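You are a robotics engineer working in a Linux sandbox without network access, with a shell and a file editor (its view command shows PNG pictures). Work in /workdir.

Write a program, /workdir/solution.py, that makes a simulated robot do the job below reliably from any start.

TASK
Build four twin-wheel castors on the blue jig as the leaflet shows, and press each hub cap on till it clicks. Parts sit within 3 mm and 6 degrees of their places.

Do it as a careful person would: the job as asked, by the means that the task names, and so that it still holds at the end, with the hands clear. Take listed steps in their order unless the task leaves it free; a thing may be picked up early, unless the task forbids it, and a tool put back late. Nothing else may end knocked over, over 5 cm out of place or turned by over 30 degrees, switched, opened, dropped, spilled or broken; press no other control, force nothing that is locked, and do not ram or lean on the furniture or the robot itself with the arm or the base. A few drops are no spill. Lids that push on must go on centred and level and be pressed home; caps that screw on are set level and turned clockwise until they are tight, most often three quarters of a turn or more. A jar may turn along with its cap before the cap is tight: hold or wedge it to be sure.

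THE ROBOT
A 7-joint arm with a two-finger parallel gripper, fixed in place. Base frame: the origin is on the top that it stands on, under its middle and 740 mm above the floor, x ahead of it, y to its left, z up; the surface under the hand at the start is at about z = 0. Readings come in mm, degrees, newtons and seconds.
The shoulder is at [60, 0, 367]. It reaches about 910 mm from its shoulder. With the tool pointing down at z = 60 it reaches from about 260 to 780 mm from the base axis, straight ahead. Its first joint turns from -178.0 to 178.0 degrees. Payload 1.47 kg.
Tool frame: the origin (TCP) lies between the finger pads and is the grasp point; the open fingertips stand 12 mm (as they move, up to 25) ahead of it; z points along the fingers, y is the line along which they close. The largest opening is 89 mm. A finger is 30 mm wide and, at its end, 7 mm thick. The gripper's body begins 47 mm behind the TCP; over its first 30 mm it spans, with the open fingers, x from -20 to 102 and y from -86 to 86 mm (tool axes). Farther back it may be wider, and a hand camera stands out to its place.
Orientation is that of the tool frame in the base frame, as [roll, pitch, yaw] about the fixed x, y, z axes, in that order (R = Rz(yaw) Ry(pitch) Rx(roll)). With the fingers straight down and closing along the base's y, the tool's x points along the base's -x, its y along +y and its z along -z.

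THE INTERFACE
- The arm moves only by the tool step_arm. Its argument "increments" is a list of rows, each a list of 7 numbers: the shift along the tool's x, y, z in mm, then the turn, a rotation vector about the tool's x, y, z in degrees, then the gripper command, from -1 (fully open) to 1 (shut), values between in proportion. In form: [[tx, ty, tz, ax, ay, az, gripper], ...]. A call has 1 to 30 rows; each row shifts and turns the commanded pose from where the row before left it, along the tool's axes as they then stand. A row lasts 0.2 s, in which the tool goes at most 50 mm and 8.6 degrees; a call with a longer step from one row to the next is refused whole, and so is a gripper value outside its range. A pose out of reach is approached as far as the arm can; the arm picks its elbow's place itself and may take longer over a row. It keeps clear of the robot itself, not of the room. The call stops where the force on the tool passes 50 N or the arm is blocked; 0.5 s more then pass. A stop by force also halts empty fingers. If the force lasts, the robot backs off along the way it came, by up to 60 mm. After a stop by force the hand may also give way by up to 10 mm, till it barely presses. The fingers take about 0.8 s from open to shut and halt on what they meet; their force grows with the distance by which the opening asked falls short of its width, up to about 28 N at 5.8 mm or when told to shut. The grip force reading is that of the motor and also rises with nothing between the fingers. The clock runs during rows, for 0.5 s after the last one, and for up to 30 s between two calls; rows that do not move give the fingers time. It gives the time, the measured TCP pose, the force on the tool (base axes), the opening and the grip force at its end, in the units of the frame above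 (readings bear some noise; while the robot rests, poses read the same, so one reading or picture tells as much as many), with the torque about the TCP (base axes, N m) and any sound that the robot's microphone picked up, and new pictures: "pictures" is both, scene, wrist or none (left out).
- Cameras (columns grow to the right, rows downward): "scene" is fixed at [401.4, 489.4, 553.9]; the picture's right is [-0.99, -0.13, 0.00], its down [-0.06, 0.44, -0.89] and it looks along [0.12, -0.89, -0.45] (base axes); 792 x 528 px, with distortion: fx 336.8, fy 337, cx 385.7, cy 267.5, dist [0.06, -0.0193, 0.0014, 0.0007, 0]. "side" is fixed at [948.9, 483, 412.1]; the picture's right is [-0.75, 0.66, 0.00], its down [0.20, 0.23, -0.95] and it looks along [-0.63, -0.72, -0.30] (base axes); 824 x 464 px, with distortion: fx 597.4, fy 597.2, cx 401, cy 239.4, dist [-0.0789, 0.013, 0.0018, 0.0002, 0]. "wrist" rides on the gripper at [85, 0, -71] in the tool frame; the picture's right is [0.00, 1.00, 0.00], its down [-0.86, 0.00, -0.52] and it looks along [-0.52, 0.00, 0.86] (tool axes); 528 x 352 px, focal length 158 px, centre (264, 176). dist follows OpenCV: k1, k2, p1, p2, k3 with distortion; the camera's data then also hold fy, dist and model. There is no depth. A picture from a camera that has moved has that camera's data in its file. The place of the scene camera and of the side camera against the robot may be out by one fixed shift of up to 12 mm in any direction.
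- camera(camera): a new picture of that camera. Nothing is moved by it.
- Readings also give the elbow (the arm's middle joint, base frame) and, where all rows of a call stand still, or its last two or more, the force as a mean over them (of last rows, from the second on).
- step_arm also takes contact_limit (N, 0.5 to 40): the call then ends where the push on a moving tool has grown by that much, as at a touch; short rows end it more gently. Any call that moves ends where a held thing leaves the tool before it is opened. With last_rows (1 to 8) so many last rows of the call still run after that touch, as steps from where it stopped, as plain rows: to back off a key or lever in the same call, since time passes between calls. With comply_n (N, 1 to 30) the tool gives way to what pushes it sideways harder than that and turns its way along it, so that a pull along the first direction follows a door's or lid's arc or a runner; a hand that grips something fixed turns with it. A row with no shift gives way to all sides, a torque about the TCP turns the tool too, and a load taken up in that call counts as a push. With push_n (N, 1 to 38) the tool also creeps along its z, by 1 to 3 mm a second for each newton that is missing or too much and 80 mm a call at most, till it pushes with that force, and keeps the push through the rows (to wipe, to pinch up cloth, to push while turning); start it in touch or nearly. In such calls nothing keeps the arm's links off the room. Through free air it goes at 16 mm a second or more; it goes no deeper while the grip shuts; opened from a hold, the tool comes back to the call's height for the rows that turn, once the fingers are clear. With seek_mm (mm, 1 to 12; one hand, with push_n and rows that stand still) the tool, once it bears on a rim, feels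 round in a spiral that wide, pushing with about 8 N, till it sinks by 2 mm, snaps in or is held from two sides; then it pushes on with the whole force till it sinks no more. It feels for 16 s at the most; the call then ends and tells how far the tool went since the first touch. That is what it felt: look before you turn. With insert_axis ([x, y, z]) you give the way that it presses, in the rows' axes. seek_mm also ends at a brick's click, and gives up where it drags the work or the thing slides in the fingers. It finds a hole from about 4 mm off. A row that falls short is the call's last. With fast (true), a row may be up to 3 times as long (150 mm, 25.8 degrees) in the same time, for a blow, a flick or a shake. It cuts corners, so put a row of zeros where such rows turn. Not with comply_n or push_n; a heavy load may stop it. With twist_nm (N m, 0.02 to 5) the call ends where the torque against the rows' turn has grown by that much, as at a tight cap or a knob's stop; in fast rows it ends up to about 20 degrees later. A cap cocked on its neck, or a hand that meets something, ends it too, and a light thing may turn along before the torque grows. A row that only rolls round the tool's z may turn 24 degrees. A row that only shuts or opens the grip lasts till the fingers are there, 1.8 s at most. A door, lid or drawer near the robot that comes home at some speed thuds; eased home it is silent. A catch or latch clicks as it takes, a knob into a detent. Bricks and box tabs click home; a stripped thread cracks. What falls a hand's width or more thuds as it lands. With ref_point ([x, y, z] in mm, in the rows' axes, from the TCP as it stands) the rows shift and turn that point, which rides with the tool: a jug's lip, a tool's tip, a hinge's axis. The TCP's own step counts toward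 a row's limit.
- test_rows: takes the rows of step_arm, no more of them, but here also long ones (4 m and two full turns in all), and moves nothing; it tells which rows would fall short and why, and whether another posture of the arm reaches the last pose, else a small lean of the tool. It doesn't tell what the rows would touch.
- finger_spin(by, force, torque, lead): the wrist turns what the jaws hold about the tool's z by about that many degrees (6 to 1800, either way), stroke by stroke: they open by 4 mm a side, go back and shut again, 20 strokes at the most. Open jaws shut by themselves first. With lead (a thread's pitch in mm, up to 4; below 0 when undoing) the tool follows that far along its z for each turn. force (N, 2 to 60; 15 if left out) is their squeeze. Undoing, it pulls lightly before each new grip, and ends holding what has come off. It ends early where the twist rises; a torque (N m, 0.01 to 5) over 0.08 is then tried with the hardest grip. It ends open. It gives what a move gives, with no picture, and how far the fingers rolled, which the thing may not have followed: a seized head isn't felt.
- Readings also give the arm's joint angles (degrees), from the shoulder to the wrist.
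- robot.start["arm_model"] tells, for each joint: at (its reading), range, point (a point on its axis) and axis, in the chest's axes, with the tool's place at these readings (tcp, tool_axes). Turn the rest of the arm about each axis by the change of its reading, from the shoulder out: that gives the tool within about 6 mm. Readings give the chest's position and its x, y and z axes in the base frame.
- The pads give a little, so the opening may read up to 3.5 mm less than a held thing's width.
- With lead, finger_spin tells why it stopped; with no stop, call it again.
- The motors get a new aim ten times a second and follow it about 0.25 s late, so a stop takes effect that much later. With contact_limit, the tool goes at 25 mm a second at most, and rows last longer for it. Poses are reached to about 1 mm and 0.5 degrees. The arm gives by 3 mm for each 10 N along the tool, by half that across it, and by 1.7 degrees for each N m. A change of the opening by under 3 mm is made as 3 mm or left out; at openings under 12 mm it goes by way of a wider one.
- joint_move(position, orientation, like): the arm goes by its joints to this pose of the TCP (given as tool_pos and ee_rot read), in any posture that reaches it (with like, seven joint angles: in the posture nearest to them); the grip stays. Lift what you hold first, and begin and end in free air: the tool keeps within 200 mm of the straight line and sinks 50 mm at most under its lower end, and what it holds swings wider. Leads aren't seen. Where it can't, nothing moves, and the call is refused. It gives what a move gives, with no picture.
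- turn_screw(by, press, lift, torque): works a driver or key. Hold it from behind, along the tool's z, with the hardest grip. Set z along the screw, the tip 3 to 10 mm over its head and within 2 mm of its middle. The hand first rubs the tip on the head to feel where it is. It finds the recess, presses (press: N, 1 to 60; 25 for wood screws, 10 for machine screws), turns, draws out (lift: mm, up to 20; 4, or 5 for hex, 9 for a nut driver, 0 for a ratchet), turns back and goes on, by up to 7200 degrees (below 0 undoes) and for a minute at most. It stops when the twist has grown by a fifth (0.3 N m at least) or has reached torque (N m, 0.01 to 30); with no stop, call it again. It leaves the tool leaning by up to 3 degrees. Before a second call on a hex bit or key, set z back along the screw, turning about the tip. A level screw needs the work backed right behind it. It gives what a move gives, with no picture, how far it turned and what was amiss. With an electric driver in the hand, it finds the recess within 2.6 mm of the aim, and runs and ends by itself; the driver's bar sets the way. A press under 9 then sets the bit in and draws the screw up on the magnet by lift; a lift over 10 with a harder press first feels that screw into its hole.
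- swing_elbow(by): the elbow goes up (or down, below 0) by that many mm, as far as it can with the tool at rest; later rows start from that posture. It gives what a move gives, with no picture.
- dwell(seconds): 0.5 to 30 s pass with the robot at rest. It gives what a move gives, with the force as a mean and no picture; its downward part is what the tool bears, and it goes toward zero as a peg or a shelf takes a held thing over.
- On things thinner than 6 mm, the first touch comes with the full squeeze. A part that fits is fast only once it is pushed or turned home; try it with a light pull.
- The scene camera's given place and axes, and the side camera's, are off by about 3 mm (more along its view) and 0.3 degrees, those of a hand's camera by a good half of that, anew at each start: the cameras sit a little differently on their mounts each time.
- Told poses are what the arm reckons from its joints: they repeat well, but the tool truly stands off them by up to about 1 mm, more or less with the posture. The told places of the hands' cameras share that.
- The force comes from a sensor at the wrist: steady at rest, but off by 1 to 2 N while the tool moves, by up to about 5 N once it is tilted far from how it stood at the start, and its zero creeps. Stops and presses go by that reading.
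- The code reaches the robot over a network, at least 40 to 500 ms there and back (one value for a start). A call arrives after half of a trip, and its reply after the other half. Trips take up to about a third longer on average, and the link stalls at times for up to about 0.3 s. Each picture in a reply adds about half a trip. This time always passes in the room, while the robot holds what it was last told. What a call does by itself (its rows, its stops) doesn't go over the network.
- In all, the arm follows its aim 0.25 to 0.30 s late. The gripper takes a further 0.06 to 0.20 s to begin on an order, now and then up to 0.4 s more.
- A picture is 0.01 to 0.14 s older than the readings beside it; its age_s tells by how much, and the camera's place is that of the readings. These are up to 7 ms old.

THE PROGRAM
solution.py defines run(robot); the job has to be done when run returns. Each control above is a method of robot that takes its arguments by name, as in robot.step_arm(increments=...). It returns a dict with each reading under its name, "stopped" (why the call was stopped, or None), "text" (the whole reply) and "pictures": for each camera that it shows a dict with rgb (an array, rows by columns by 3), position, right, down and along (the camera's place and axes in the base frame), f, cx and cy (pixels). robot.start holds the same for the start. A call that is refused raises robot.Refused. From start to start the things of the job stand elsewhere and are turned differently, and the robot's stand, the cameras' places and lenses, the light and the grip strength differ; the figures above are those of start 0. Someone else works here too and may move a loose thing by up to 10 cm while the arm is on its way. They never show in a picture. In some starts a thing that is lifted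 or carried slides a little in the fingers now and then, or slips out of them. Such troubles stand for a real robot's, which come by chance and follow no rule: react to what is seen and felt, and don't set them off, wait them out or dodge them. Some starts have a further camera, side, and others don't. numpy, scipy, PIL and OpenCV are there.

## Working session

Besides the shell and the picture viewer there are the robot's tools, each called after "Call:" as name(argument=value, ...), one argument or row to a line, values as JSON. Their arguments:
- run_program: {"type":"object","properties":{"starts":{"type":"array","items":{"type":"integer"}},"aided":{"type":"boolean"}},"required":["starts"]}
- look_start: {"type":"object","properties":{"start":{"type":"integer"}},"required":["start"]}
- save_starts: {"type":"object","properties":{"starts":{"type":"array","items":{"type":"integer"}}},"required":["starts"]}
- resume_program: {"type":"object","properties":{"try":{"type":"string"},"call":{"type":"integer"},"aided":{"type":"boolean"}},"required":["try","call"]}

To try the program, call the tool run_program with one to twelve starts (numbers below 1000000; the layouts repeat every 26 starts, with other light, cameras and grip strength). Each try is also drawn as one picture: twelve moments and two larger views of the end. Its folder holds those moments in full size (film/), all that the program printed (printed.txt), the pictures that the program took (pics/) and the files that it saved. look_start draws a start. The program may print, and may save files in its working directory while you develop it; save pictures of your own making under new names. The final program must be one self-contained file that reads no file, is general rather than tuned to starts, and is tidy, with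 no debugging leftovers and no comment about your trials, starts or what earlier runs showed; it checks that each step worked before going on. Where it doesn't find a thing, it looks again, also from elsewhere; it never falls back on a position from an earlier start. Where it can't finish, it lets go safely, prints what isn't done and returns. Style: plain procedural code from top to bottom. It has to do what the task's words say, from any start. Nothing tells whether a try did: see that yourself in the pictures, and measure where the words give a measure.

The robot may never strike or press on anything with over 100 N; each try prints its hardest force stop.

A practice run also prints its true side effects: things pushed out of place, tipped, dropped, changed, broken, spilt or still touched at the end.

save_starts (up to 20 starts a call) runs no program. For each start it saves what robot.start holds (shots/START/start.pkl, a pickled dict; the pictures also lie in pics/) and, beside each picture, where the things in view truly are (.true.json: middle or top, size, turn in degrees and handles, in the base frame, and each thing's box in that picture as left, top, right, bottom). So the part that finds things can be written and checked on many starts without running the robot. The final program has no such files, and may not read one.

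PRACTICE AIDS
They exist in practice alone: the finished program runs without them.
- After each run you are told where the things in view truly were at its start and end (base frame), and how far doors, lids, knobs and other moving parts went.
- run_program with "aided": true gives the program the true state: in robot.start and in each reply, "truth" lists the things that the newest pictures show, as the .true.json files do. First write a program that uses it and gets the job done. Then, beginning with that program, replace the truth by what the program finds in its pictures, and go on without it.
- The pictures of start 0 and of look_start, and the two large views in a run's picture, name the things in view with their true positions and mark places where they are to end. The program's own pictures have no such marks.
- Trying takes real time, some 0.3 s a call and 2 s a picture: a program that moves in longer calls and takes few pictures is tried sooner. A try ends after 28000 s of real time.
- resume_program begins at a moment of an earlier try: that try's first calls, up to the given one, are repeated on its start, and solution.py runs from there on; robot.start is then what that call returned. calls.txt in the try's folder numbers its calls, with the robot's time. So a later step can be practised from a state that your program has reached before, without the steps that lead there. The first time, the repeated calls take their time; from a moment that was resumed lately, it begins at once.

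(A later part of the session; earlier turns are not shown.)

View /tmp/a.png

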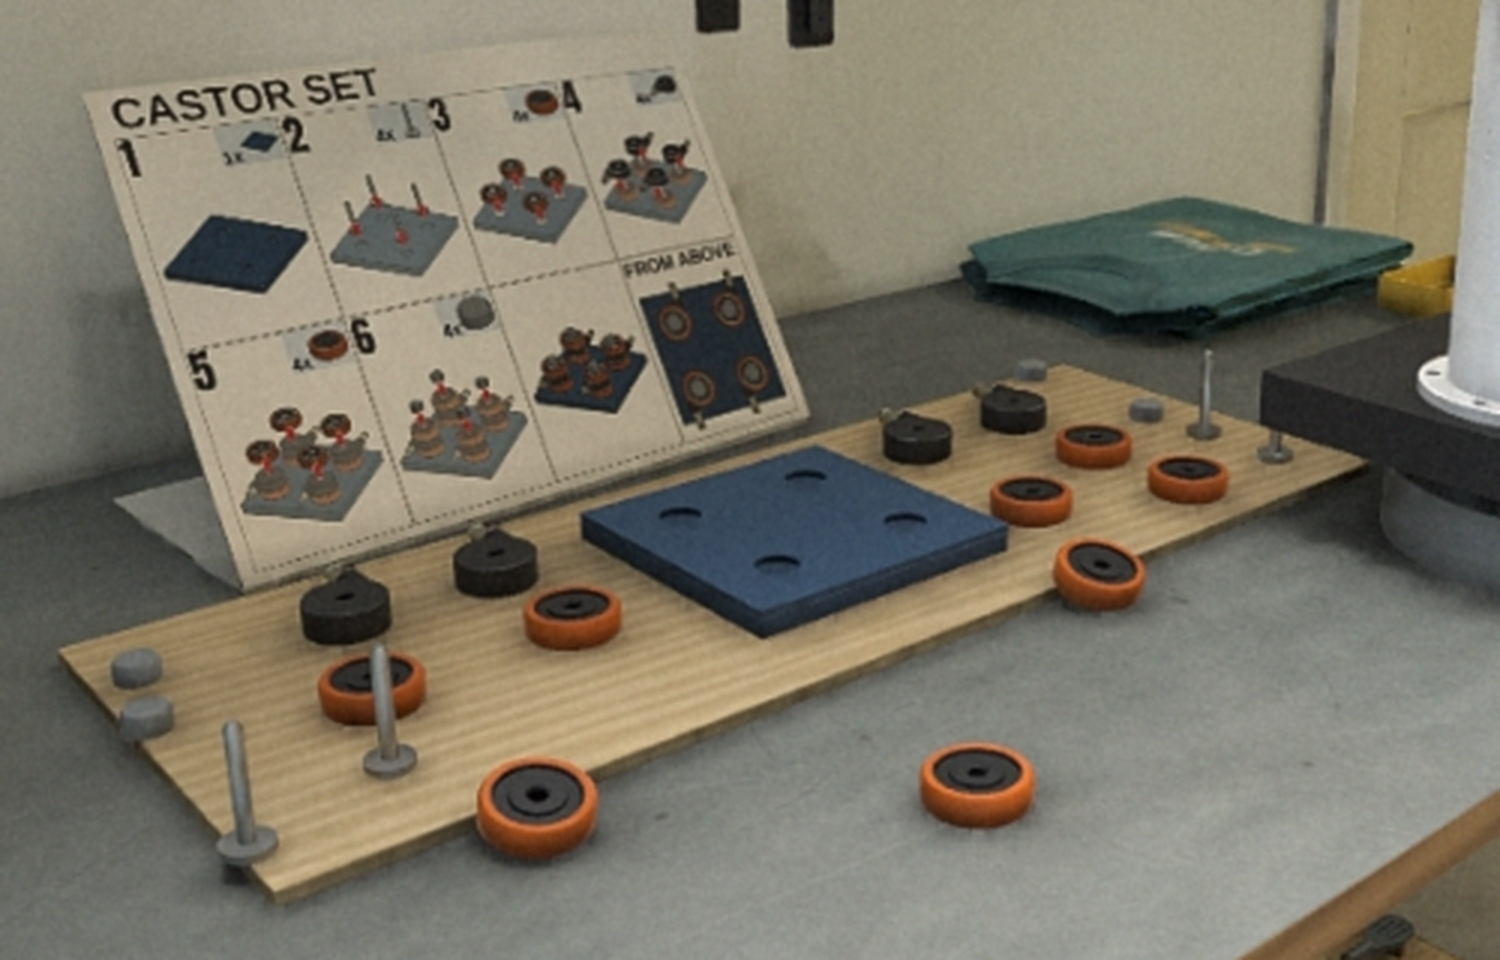

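```bash
cd /workdir; python3 -c "
from PIL import Image,ImageDraw
for cam,cols in (('side',2),('scene',2),('wrist',3)):
  for k in range(0,26,6 if cam!='wrist' else 12):
    ims=[(i,Image.open(f'shots/{i}/pics/000_{cam}.png')) for i in range(k,min(26,k+(6 if cam!='wrist' else 12)))]
    w,h=ims[0][1].size
    rows=(len(ims)+cols-1)//cols
    o=Image.new('RGB',(w*cols,h*rows))
    for j,(i,im) in enumerate(ims):
        ImageDraw.Draw(im).text((5,5),str(i),fill=(255,0,0)); o.paste(im,((j%cols)*w,(j//cols)*h))
    o.save(f'/tmp/{cam}_{k}.png')
"
```

```text
(no output)
```

View /tmp/side_0.png

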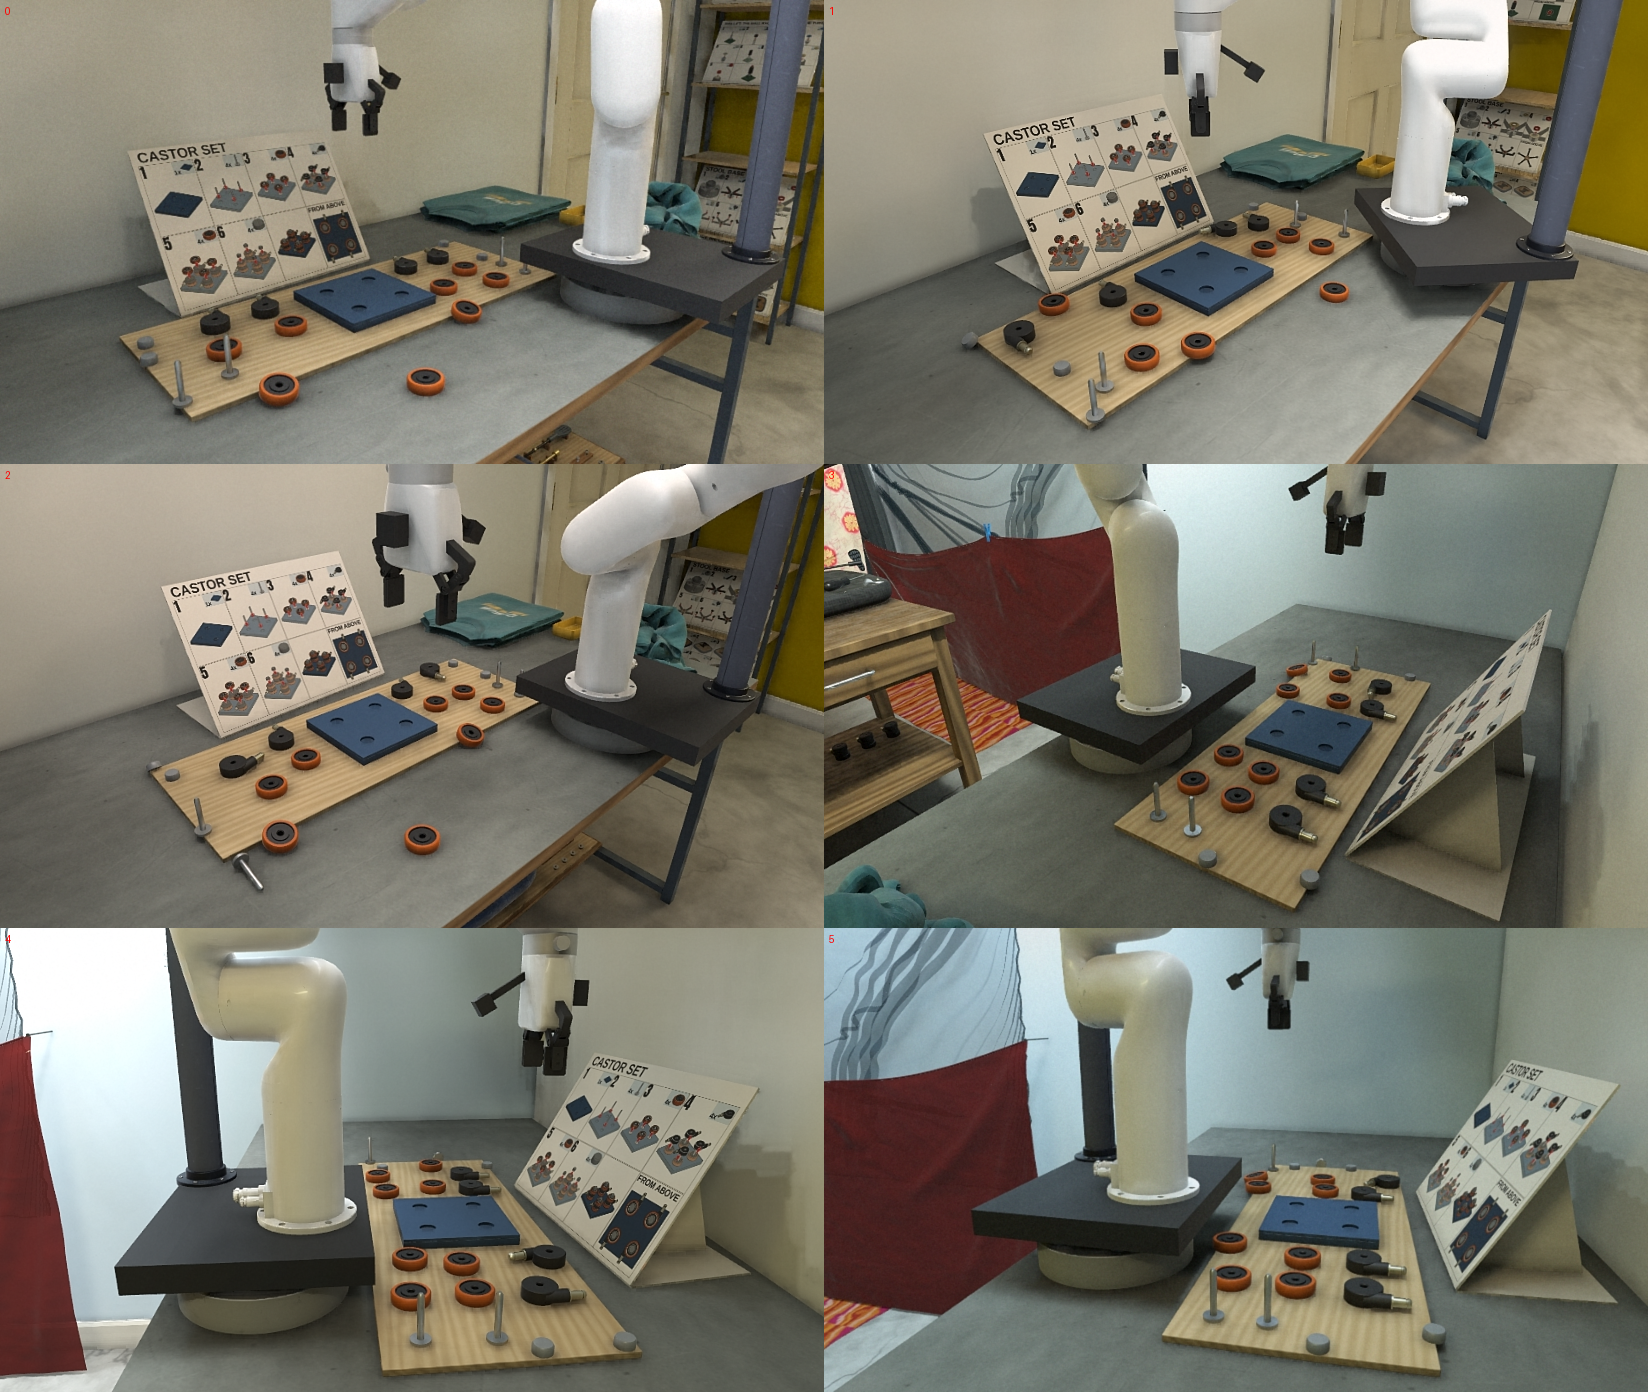

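View /tmp/scene_0.png

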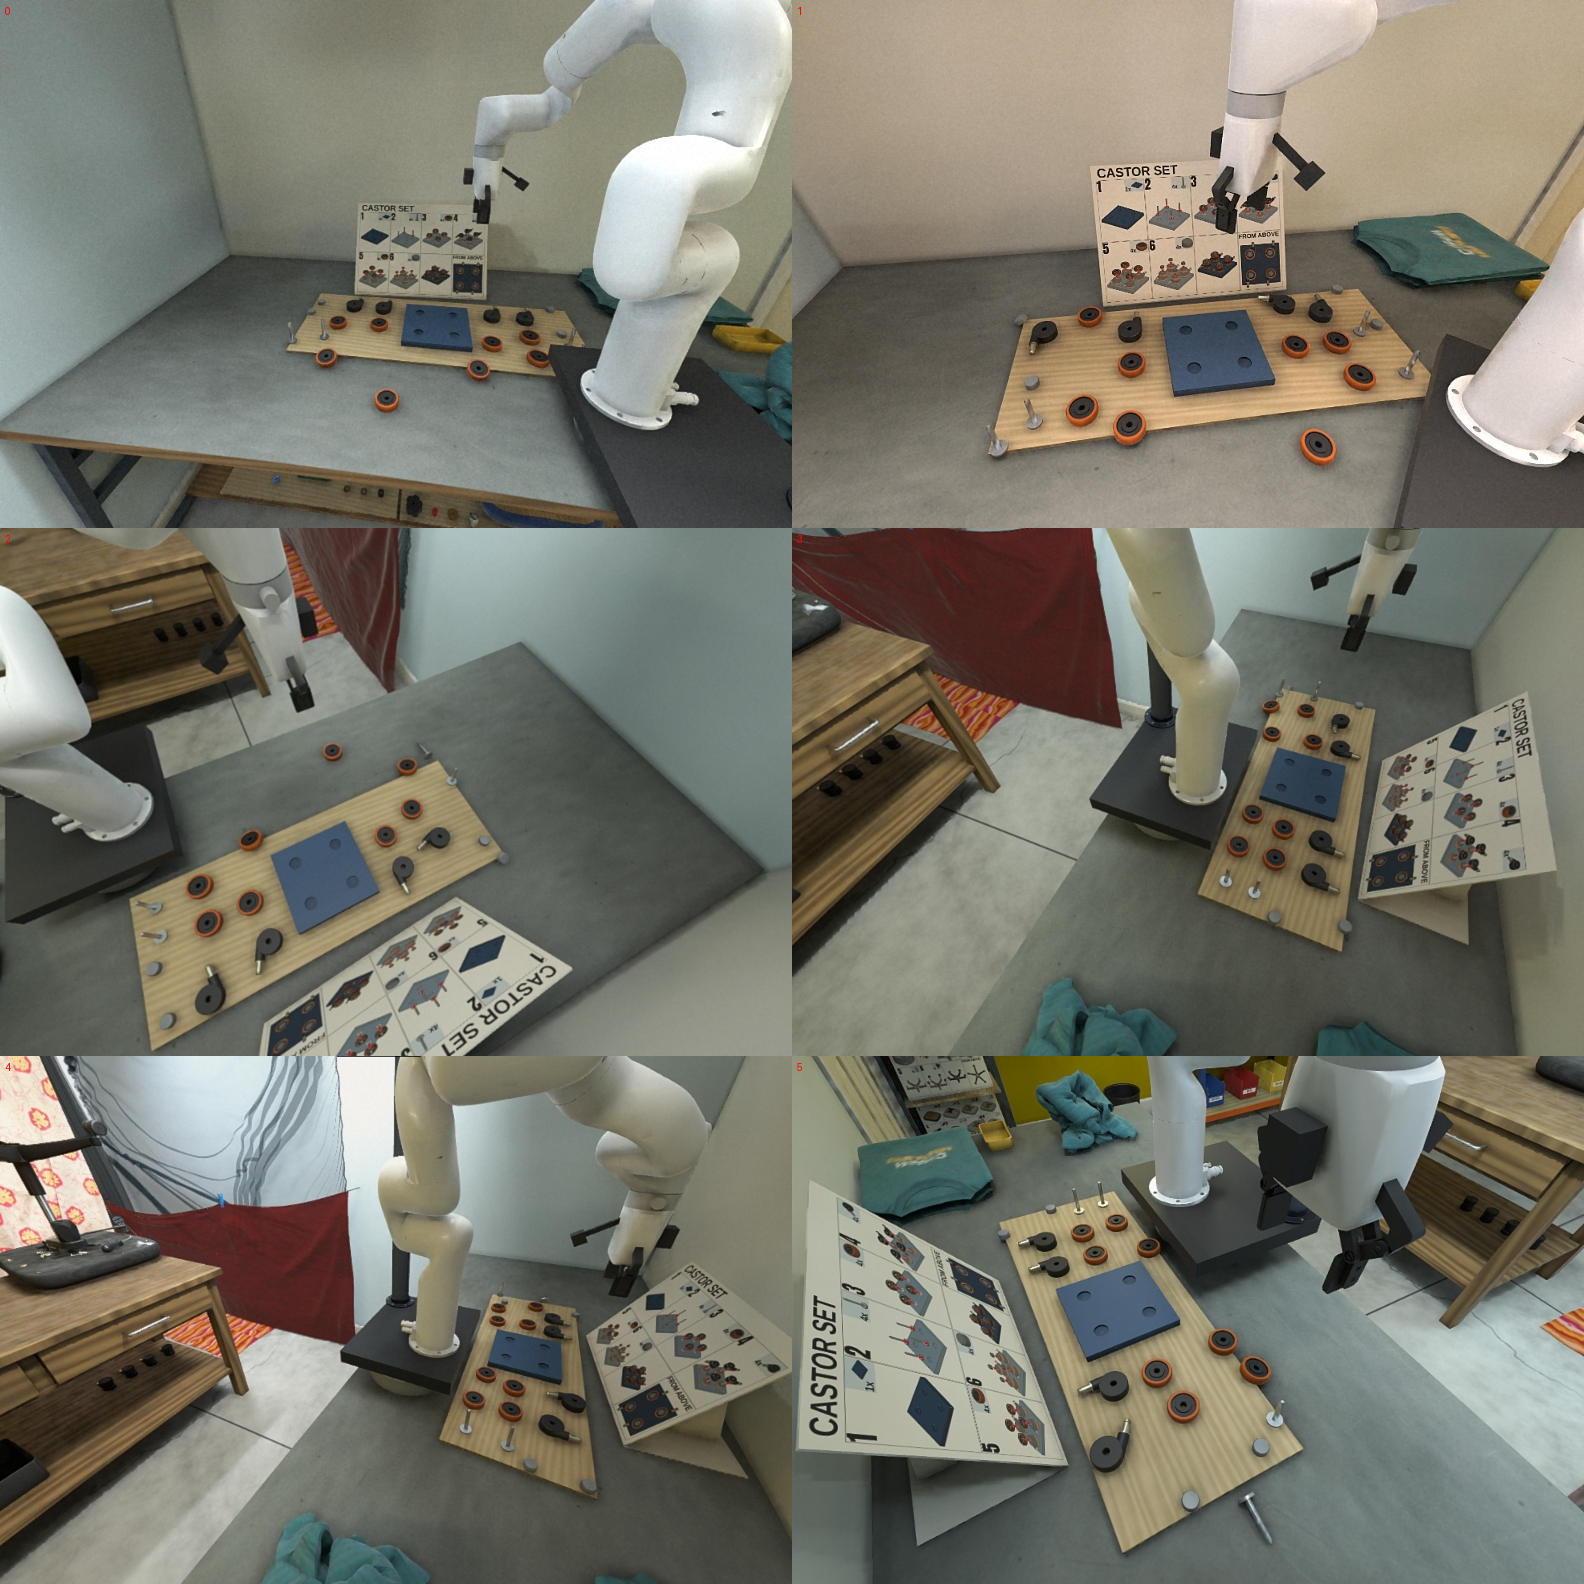

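View /tmp/wrist_0.png

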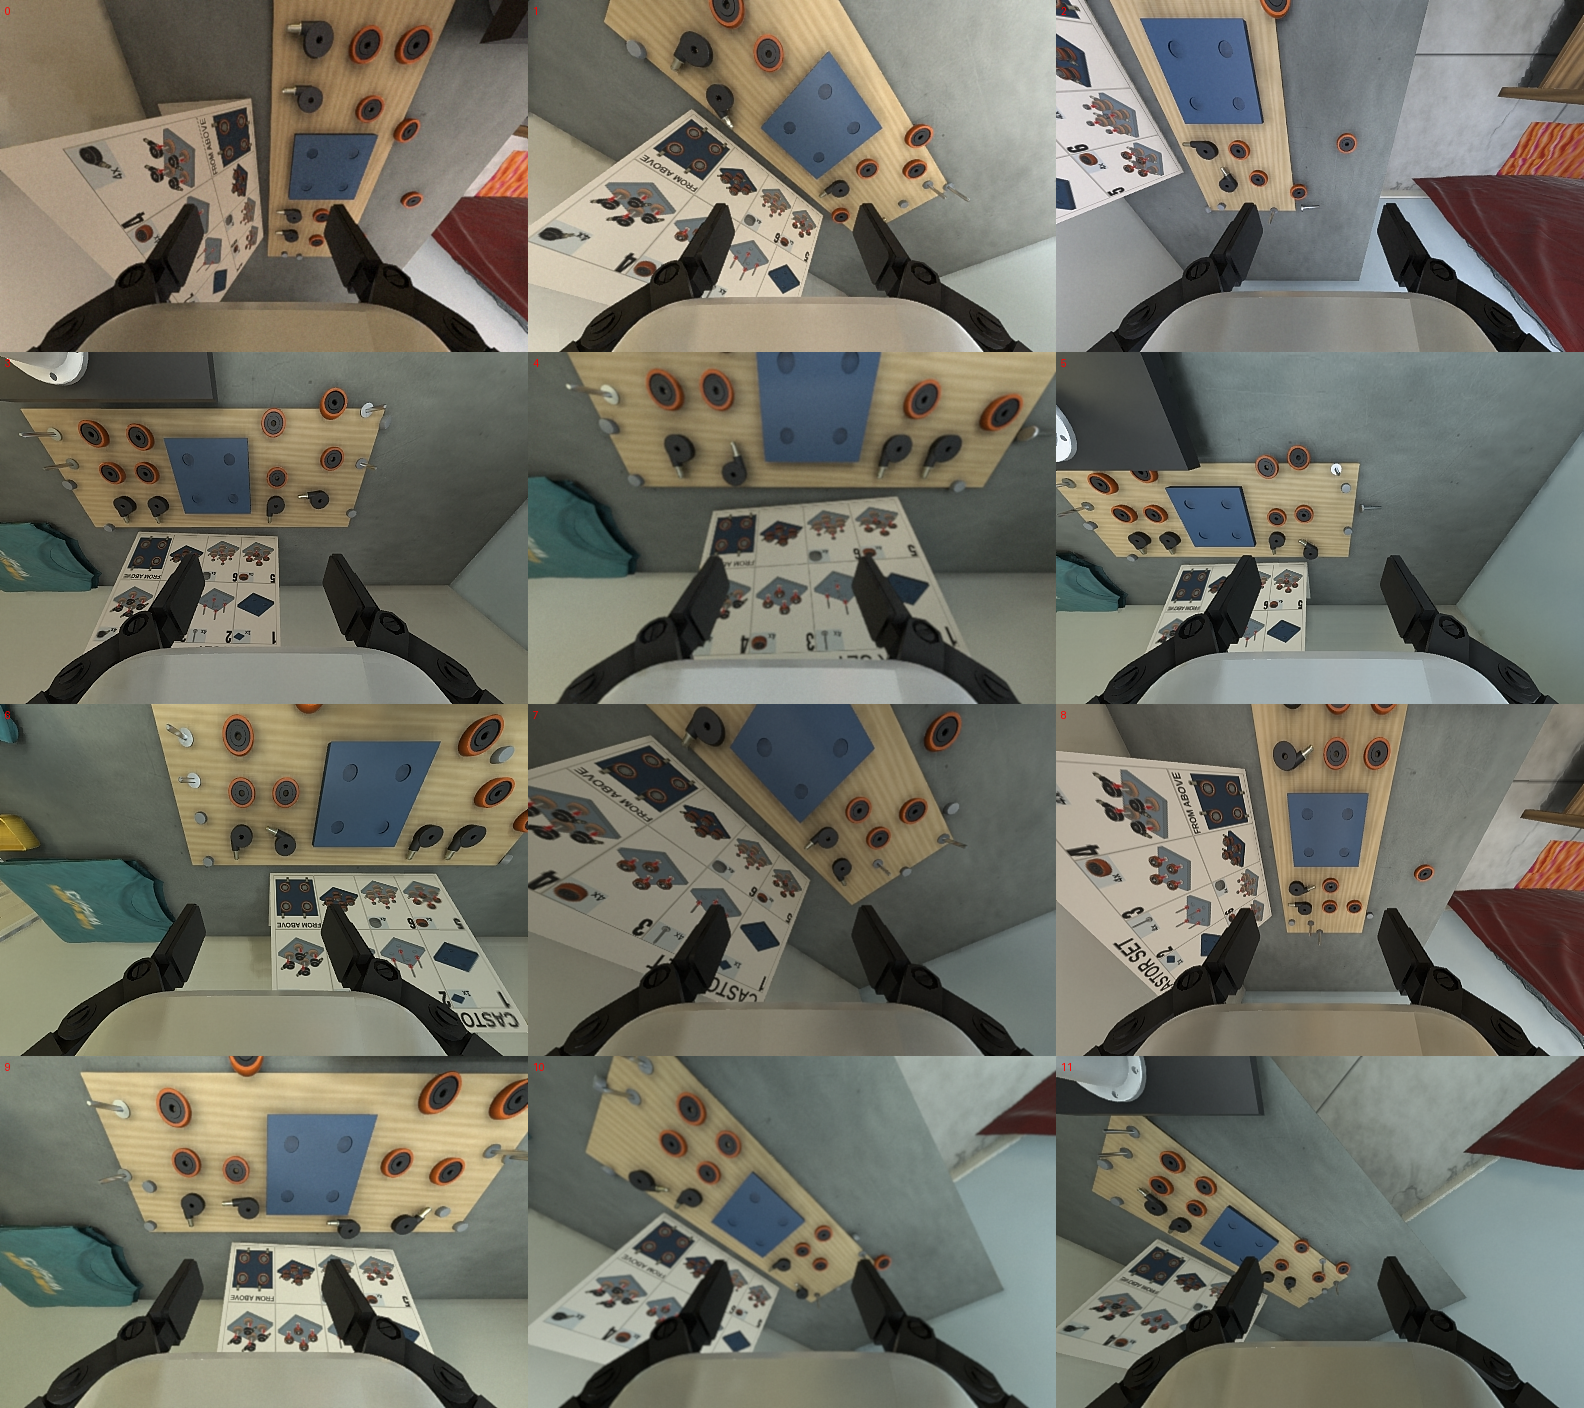

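```bash
cd /workdir; python3 -c "
from PIL import Image
a=Image.open('shots/5/pics/000_scene.png').crop((0,120,300,430)).rotate(-90,expand=True).resize((1240,1200),Image.LANCZOS); a.save('/tmp/a.png')
"
```

```text
(no output)
```

View /tmp/a.png

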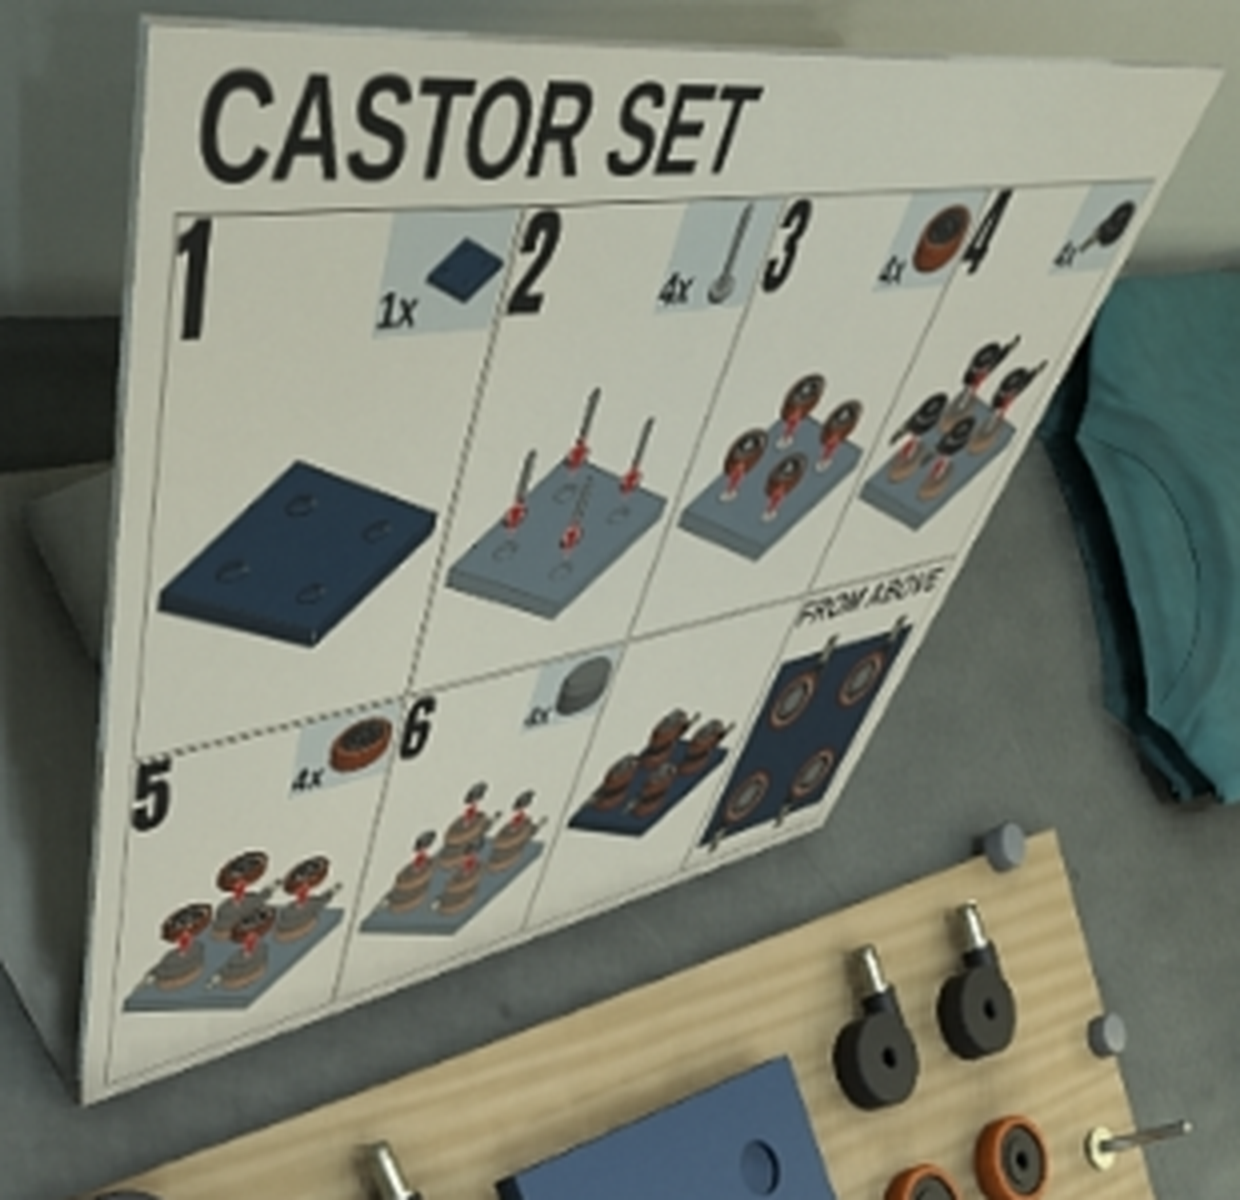

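Call:
look_start(
  start=17,
)

```text
time: 0.0
tool_pos: [462.6, -18.2, 288.2]
ee_rot: [180.0, 0.0, 180.0]
force: [0.0, 0.0, 0.0]
wrist_torque: [0.0, 0.0, 0.0]
finger_gap: 88.7
finger_force: 0.1
joint angles: [75.0, -33.6, -69.7, 132.4, -34.9, 65.1, -154.7]
elbow: [70.1, -155.0, 621.0]
chest position: [0.1, 0.1, 367.0]
chest axes: [[1.0, 0.0004, 0.0], [-0.0004, 1.0, 0.0], [0.0, 0.0, 1.0]]
pictures: runs/003_start17/pics/000_scene.png, runs/003_start17/pics/000_wrist.png, runs/003_start17/pics/000_side.png
```

View /workdir/runs/003_start17/pics/000_side.png

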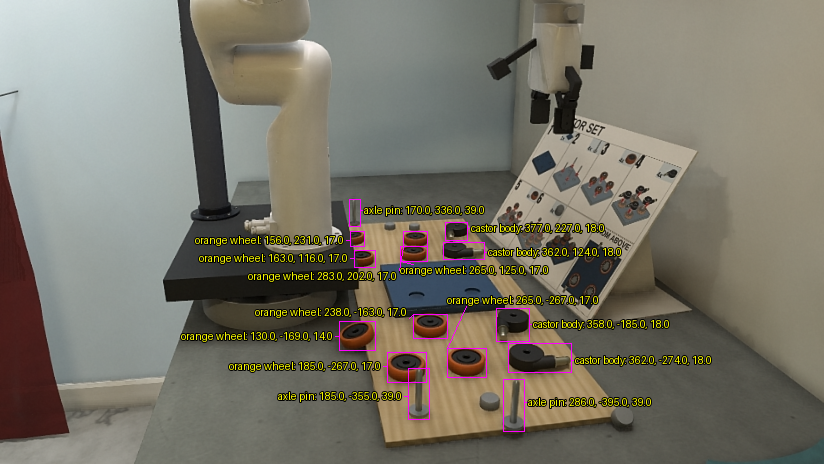

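```bash
cd /workdir; python3 -c "
import json
for i in range(26):
    names=set()
    for c in ('scene','side','wrist'):
        t=json.load(open(f'shots/{i}/pics/000_{c}.true.json'))
        names|=set(x['name'] for x in t['things'])
        ks=set(t.keys())
    print(i,names,ks)
" | sort | head -30; python3 -c "
from PIL import Image
a=Image.open('/workdir/shots/17/pics/000_side.png').resize((1648,928),Image.LANCZOS); a.save('/tmp/a.png')
"
```

```text
0 {'axle pin', 'orange wheel', 'castor body'} {'things', 'time_s'}
1 {'axle pin', 'orange wheel', 'castor body'} {'things', 'time_s'}
10 {'axle pin', 'orange wheel', 'castor body'} {'things', 'time_s'}
11 {'axle pin', 'orange wheel', 'castor body'} {'things', 'time_s'}
12 {'axle pin', 'orange wheel', 'castor body'} {'things', 'time_s'}
13 {'axle pin', 'orange wheel', 'castor body'} {'things', 'time_s'}
14 {'axle pin', 'orange wheel', 'castor body'} {'things', 'time_s'}
15 {'axle pin', 'orange wheel', 'castor body'} {'things', 'time_s'}
16 {'axle pin', 'orange wheel', 'castor body'} {'things', 'time_s'}
17 {'axle pin', 'orange wheel', 'castor body'} {'things', 'time_s'}
18 {'axle pin', 'orange wheel', 'castor body'} {'things', 'time_s'}
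19 {'axle pin', 'orange wheel', 'castor body'} {'things', 'time_s'}
2 {'axle pin', 'orange wheel', 'castor body'} {'things', 'time_s'}
20 {'axle pin', 'orange wheel', 'castor body'} {'things', 'time_s'}
21 {'axle pin', 'orange wheel', 'castor body'} {'things', 'time_s'}
22 {'axle pin', 'orange wheel', 'castor body'} {'things', 'time_s'}
23 {'axle pin', 'orange wheel', 'castor body'} {'things', 'time_s'}
24 {'axle pin', 'orange wheel', 'castor body'} {'things', 'time_s'}
25 {'axle pin', 'orange wheel', 'castor body'} {'things', 'time_s'}
3 {'axle pin', 'orange wheel', 'castor body'} {'things', 'time_s'}
4 {'axle pin', 'orange wheel', 'castor body'} {'things', 'time_s'}
5 {'axle pin', 'orange wheel', 'castor body'} {'things', 'time_s'}
6 {'axle pin', 'orange wheel', 'castor body'} {'things', 'time_s'}
7 {'axle pin', 'orange wheel', 'castor body'} {'things', 'time_s'}
8 {'axle pin', 'orange wheel', 'castor body'} {'things', 'time_s'}
9 {'axle pin', 'orange wheel', 'castor body'} {'things', 'time_s'}
```

```bash
mkdir -p /workdir/dev; cd /workdir/dev; cat > geo.py <<'EOF'
import numpy as np, cv2, pickle, json
def load(i): return pickle.load(open(f'/workdir/shots/{i}/start.pkl','rb'))
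def truth(i):
    out={}
    for c in ('scene','side','wrist'):
        for t in json.load(open(f'/workdir/shots/{i}/pics/000_{c}.true.json'))['things']:
            out[(t['name'],tuple(t['centre']))]=t
    return list(out.values())
def axes(p):
    A=np.array([p['right'],p['down'],p['along']],float)
    u,s,vt=np.linalg.svd(A); return u@vt
def proj(p,X):
    X=np.asarray(X,float)
    c=(X-np.asarray(p['position']))@axes(p).T
    z=np.maximum(c[...,2],1e-3)
    x,y=c[...,0]/z,c[...,1]/z
    if 'dist' in p:
        k1,k2,p1,p2,k3=p['dist']; r=x*x+y*y; g=1+k1*r+k2*r*r+k3*r**3
        x,y=x*g+2*p1*x*y+p2*(r+2*x*x),y*g+p1*(r+2*y*y)+2*p2*x*y
    return np.stack([p['f']*x+p['cx'],p.get('fy',p['f'])*y+p['cy']],-1)
def ray(p,uv):
    uv=np.asarray(uv,float).reshape(-1,1,2)
    K=np.array([[p['f'],0,p['cx']],[0,p.get('fy',p['f']),p['cy']],[0,0,1]])
    n=cv2.undistortPoints(uv,K,np.asarray(p.get('dist',np.zeros(5)),float)).reshape(-1,2)
    d=np.c_[n,np.ones(len(n))]@axes(p); return d/np.linalg.norm(d,axis=1,keepdims=True)
def hit(p,uv,z):
    d=ray(p,uv); o=np.asarray(p['position']); return o+d*((z-o[2])/d[:,2])[:,None]
def ortho(p,x0,x1,y0,y1,z,s=1.0):
    xs=np.arange(x0,x1,1/s); ys=np.arange(y1,y0,-1/s)
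    X,Y=np.meshgrid(xs,ys); uv=proj(p,np.stack([X,Y,np.full_like(X,z)],-1)).astype(np.float32)
    return cv2.remap(p['rgb'],uv[...,0],uv[...,1],cv2.INTER_CUBIC)
def grid(im,x0,x1,y0,y1,s,step=50):
    im=im.copy()
    for x in range(int(np.ceil(x0/step)*step),int(x1),step):
        u=int(round((x-x0)*s)); im[:,u]=(im[:,u]*0.6+np.array([0,255,0])*0.4); cv2.putText(im,str(x),(u+2,12),0,0.4,(255,255,0),1)
    for y in range(int(np.ceil(y0/step)*step)+0,int(y1),step):
        v=min(int(round((y1-y)*s)),im.shape[0]-1); im[v]=(im[v]*0.6+np.array([0,255,0])*0.4); cv2.putText(im,str(y),(2,v-2),0,0.4,(255,255,0),1)
    return im
def save(n,im): cv2.imwrite(n,np.ascontiguousarray(im[...,::-1]))
EOF
python3 -c "
from geo import *
s=load(3); p=s['pictures']
a=grid(ortho(p['wrist'],0,500,-250,650,9,1.2),0,500,-250,650,1.2)
b=grid(ortho(p['scene'],-250,250,-450,450,100,1.2),-250,250,-450,450,1.2)
c=grid(ortho(p['side'],-250,250,-450,450,100,1.2),-250,250,-450,450,1.2)
save('/tmp/a.png',np.hstack([a,b,c]))
"
```

```text
(no output)
```

View /tmp/a.png

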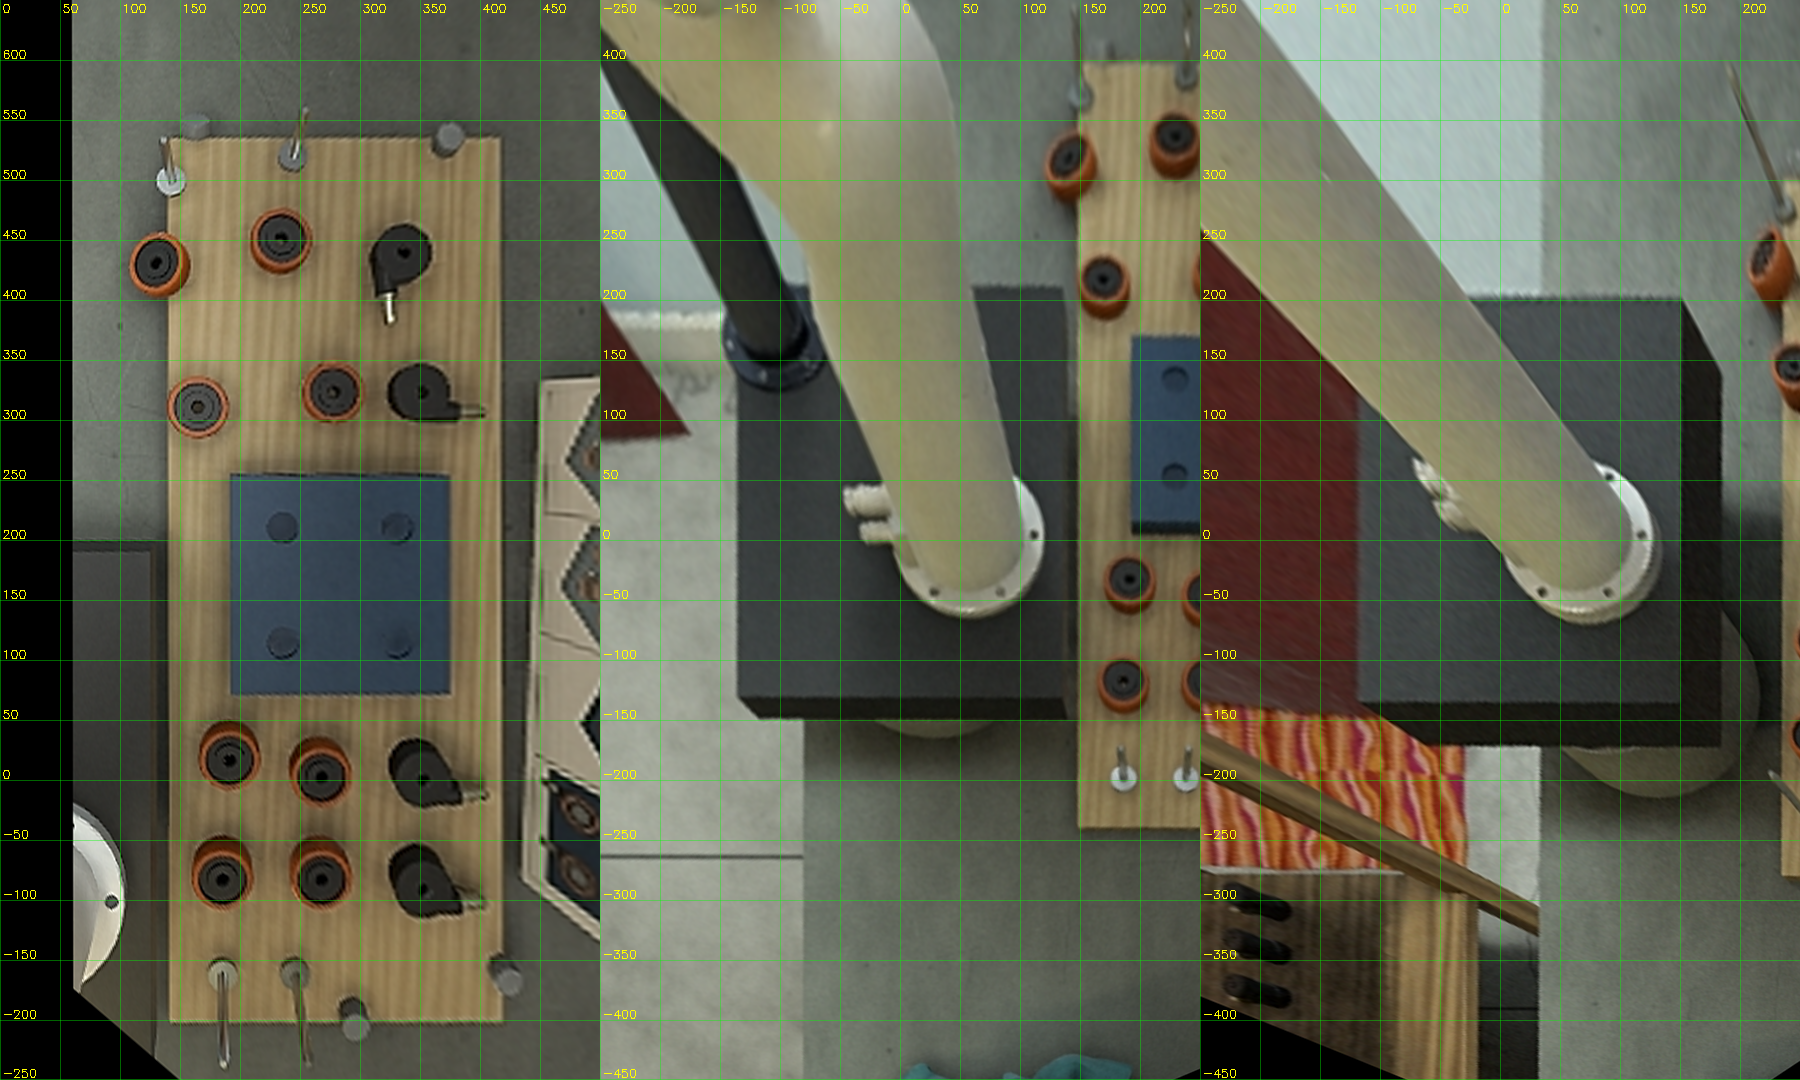

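```bash
cd /workdir/dev; cat > kin0.py <<'EOF'
from geo import *
from scipy.spatial.transform import Rotation as Ro
from scipy.optimize import least_squares
def rot(a,d): return Ro.from_rotvec(np.array(a,float)*np.radians(d)).as_matrix()
# zero-configuration screw axes from each start's arm_model
Z=[]
for i in range(26):
    m=load(i)['arm_model']; P=np.array(m['point']+[m['tcp']]); A=np.array(m['axis']); T=np.array(m['tool_axes'])
    for j in range(6,-1,-1):
        R=rot(A[j]/np.linalg.norm(A[j]),-m['at'][j]); P[j+1:]=(P[j+1:]-P[j])@R.T+P[j]; A[j+1:]=A[j+1:]@R.T; T=T@R.T
    Z.append((P,A,T))
np.set_printoptions(precision=3,suppress=True)
for k in range(3):
    print(np.mean([z[k] for z in Z],0)); print('sd',np.std([z[k] for z in Z],0).max())
print(set(str(load(i)['arm_model']['range']) for i in range(26)))
EOF
python3 kin0.py
python3 -c "
from geo import *
tiles=[]
for i in range(0,26,2):
    s=load(i); p=s['pictures']['scene']
    im=ortho(p,-250,250,-250,300,100,0.7)
    pts=np.array([[-135,-130],[135,-130],[135,210],[-135,210]],float)
    uv=np.c_[(pts[:,0]+250)*.7,(300-pts[:,1])*.7].round().astype(np.int32)
    cv2.polylines(im,[uv],True,(255,0,0),1); cv2.putText(im,str(i),(5,15),0,.5,(255,255,0))
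    tiles.append(im[:385,:350])
tiles+= [tiles[0]*0]*2
save('/tmp/a.png',np.vstack([np.hstack(tiles[k:k+5]) for k in (0,5,10)]))
"
```

```text
[[ 60.      0.      0.   ]
 [ 60.      0.      0.   ]
 [ 60.004  -0.003 293.035]
 [112.52   -0.005 293.031]
 [ 35.031  -0.002 635.532]
 [ 35.031  -0.002 635.532]
 [-40.97    0.023 732.532]
 [-40.96    0.024 882.332]]
sd 0.11807276365410159
[[ 0.  0.  1.]
 [ 0.  1.  0.]
 [-0.  0.  1.]
 [ 0.  1.  0.]
 [ 0.  0.  1.]
 [ 0.  1. -0.]
 [ 0.  0.  1.]]
sd 0.00012028988017228126
[[-1.  0.  0.]
 [-0. -1.  0.]
 [ 0.  0.  1.]]
sd 0.00014633874455934528
{'[[-175.0, 175.0], [-116.0, 118.0], [-175.0, 175.0], [-3.0, 181.0], [-175.0, 175.0], [-95.0, 178.0], [-175.0, 175.0]]'}
```

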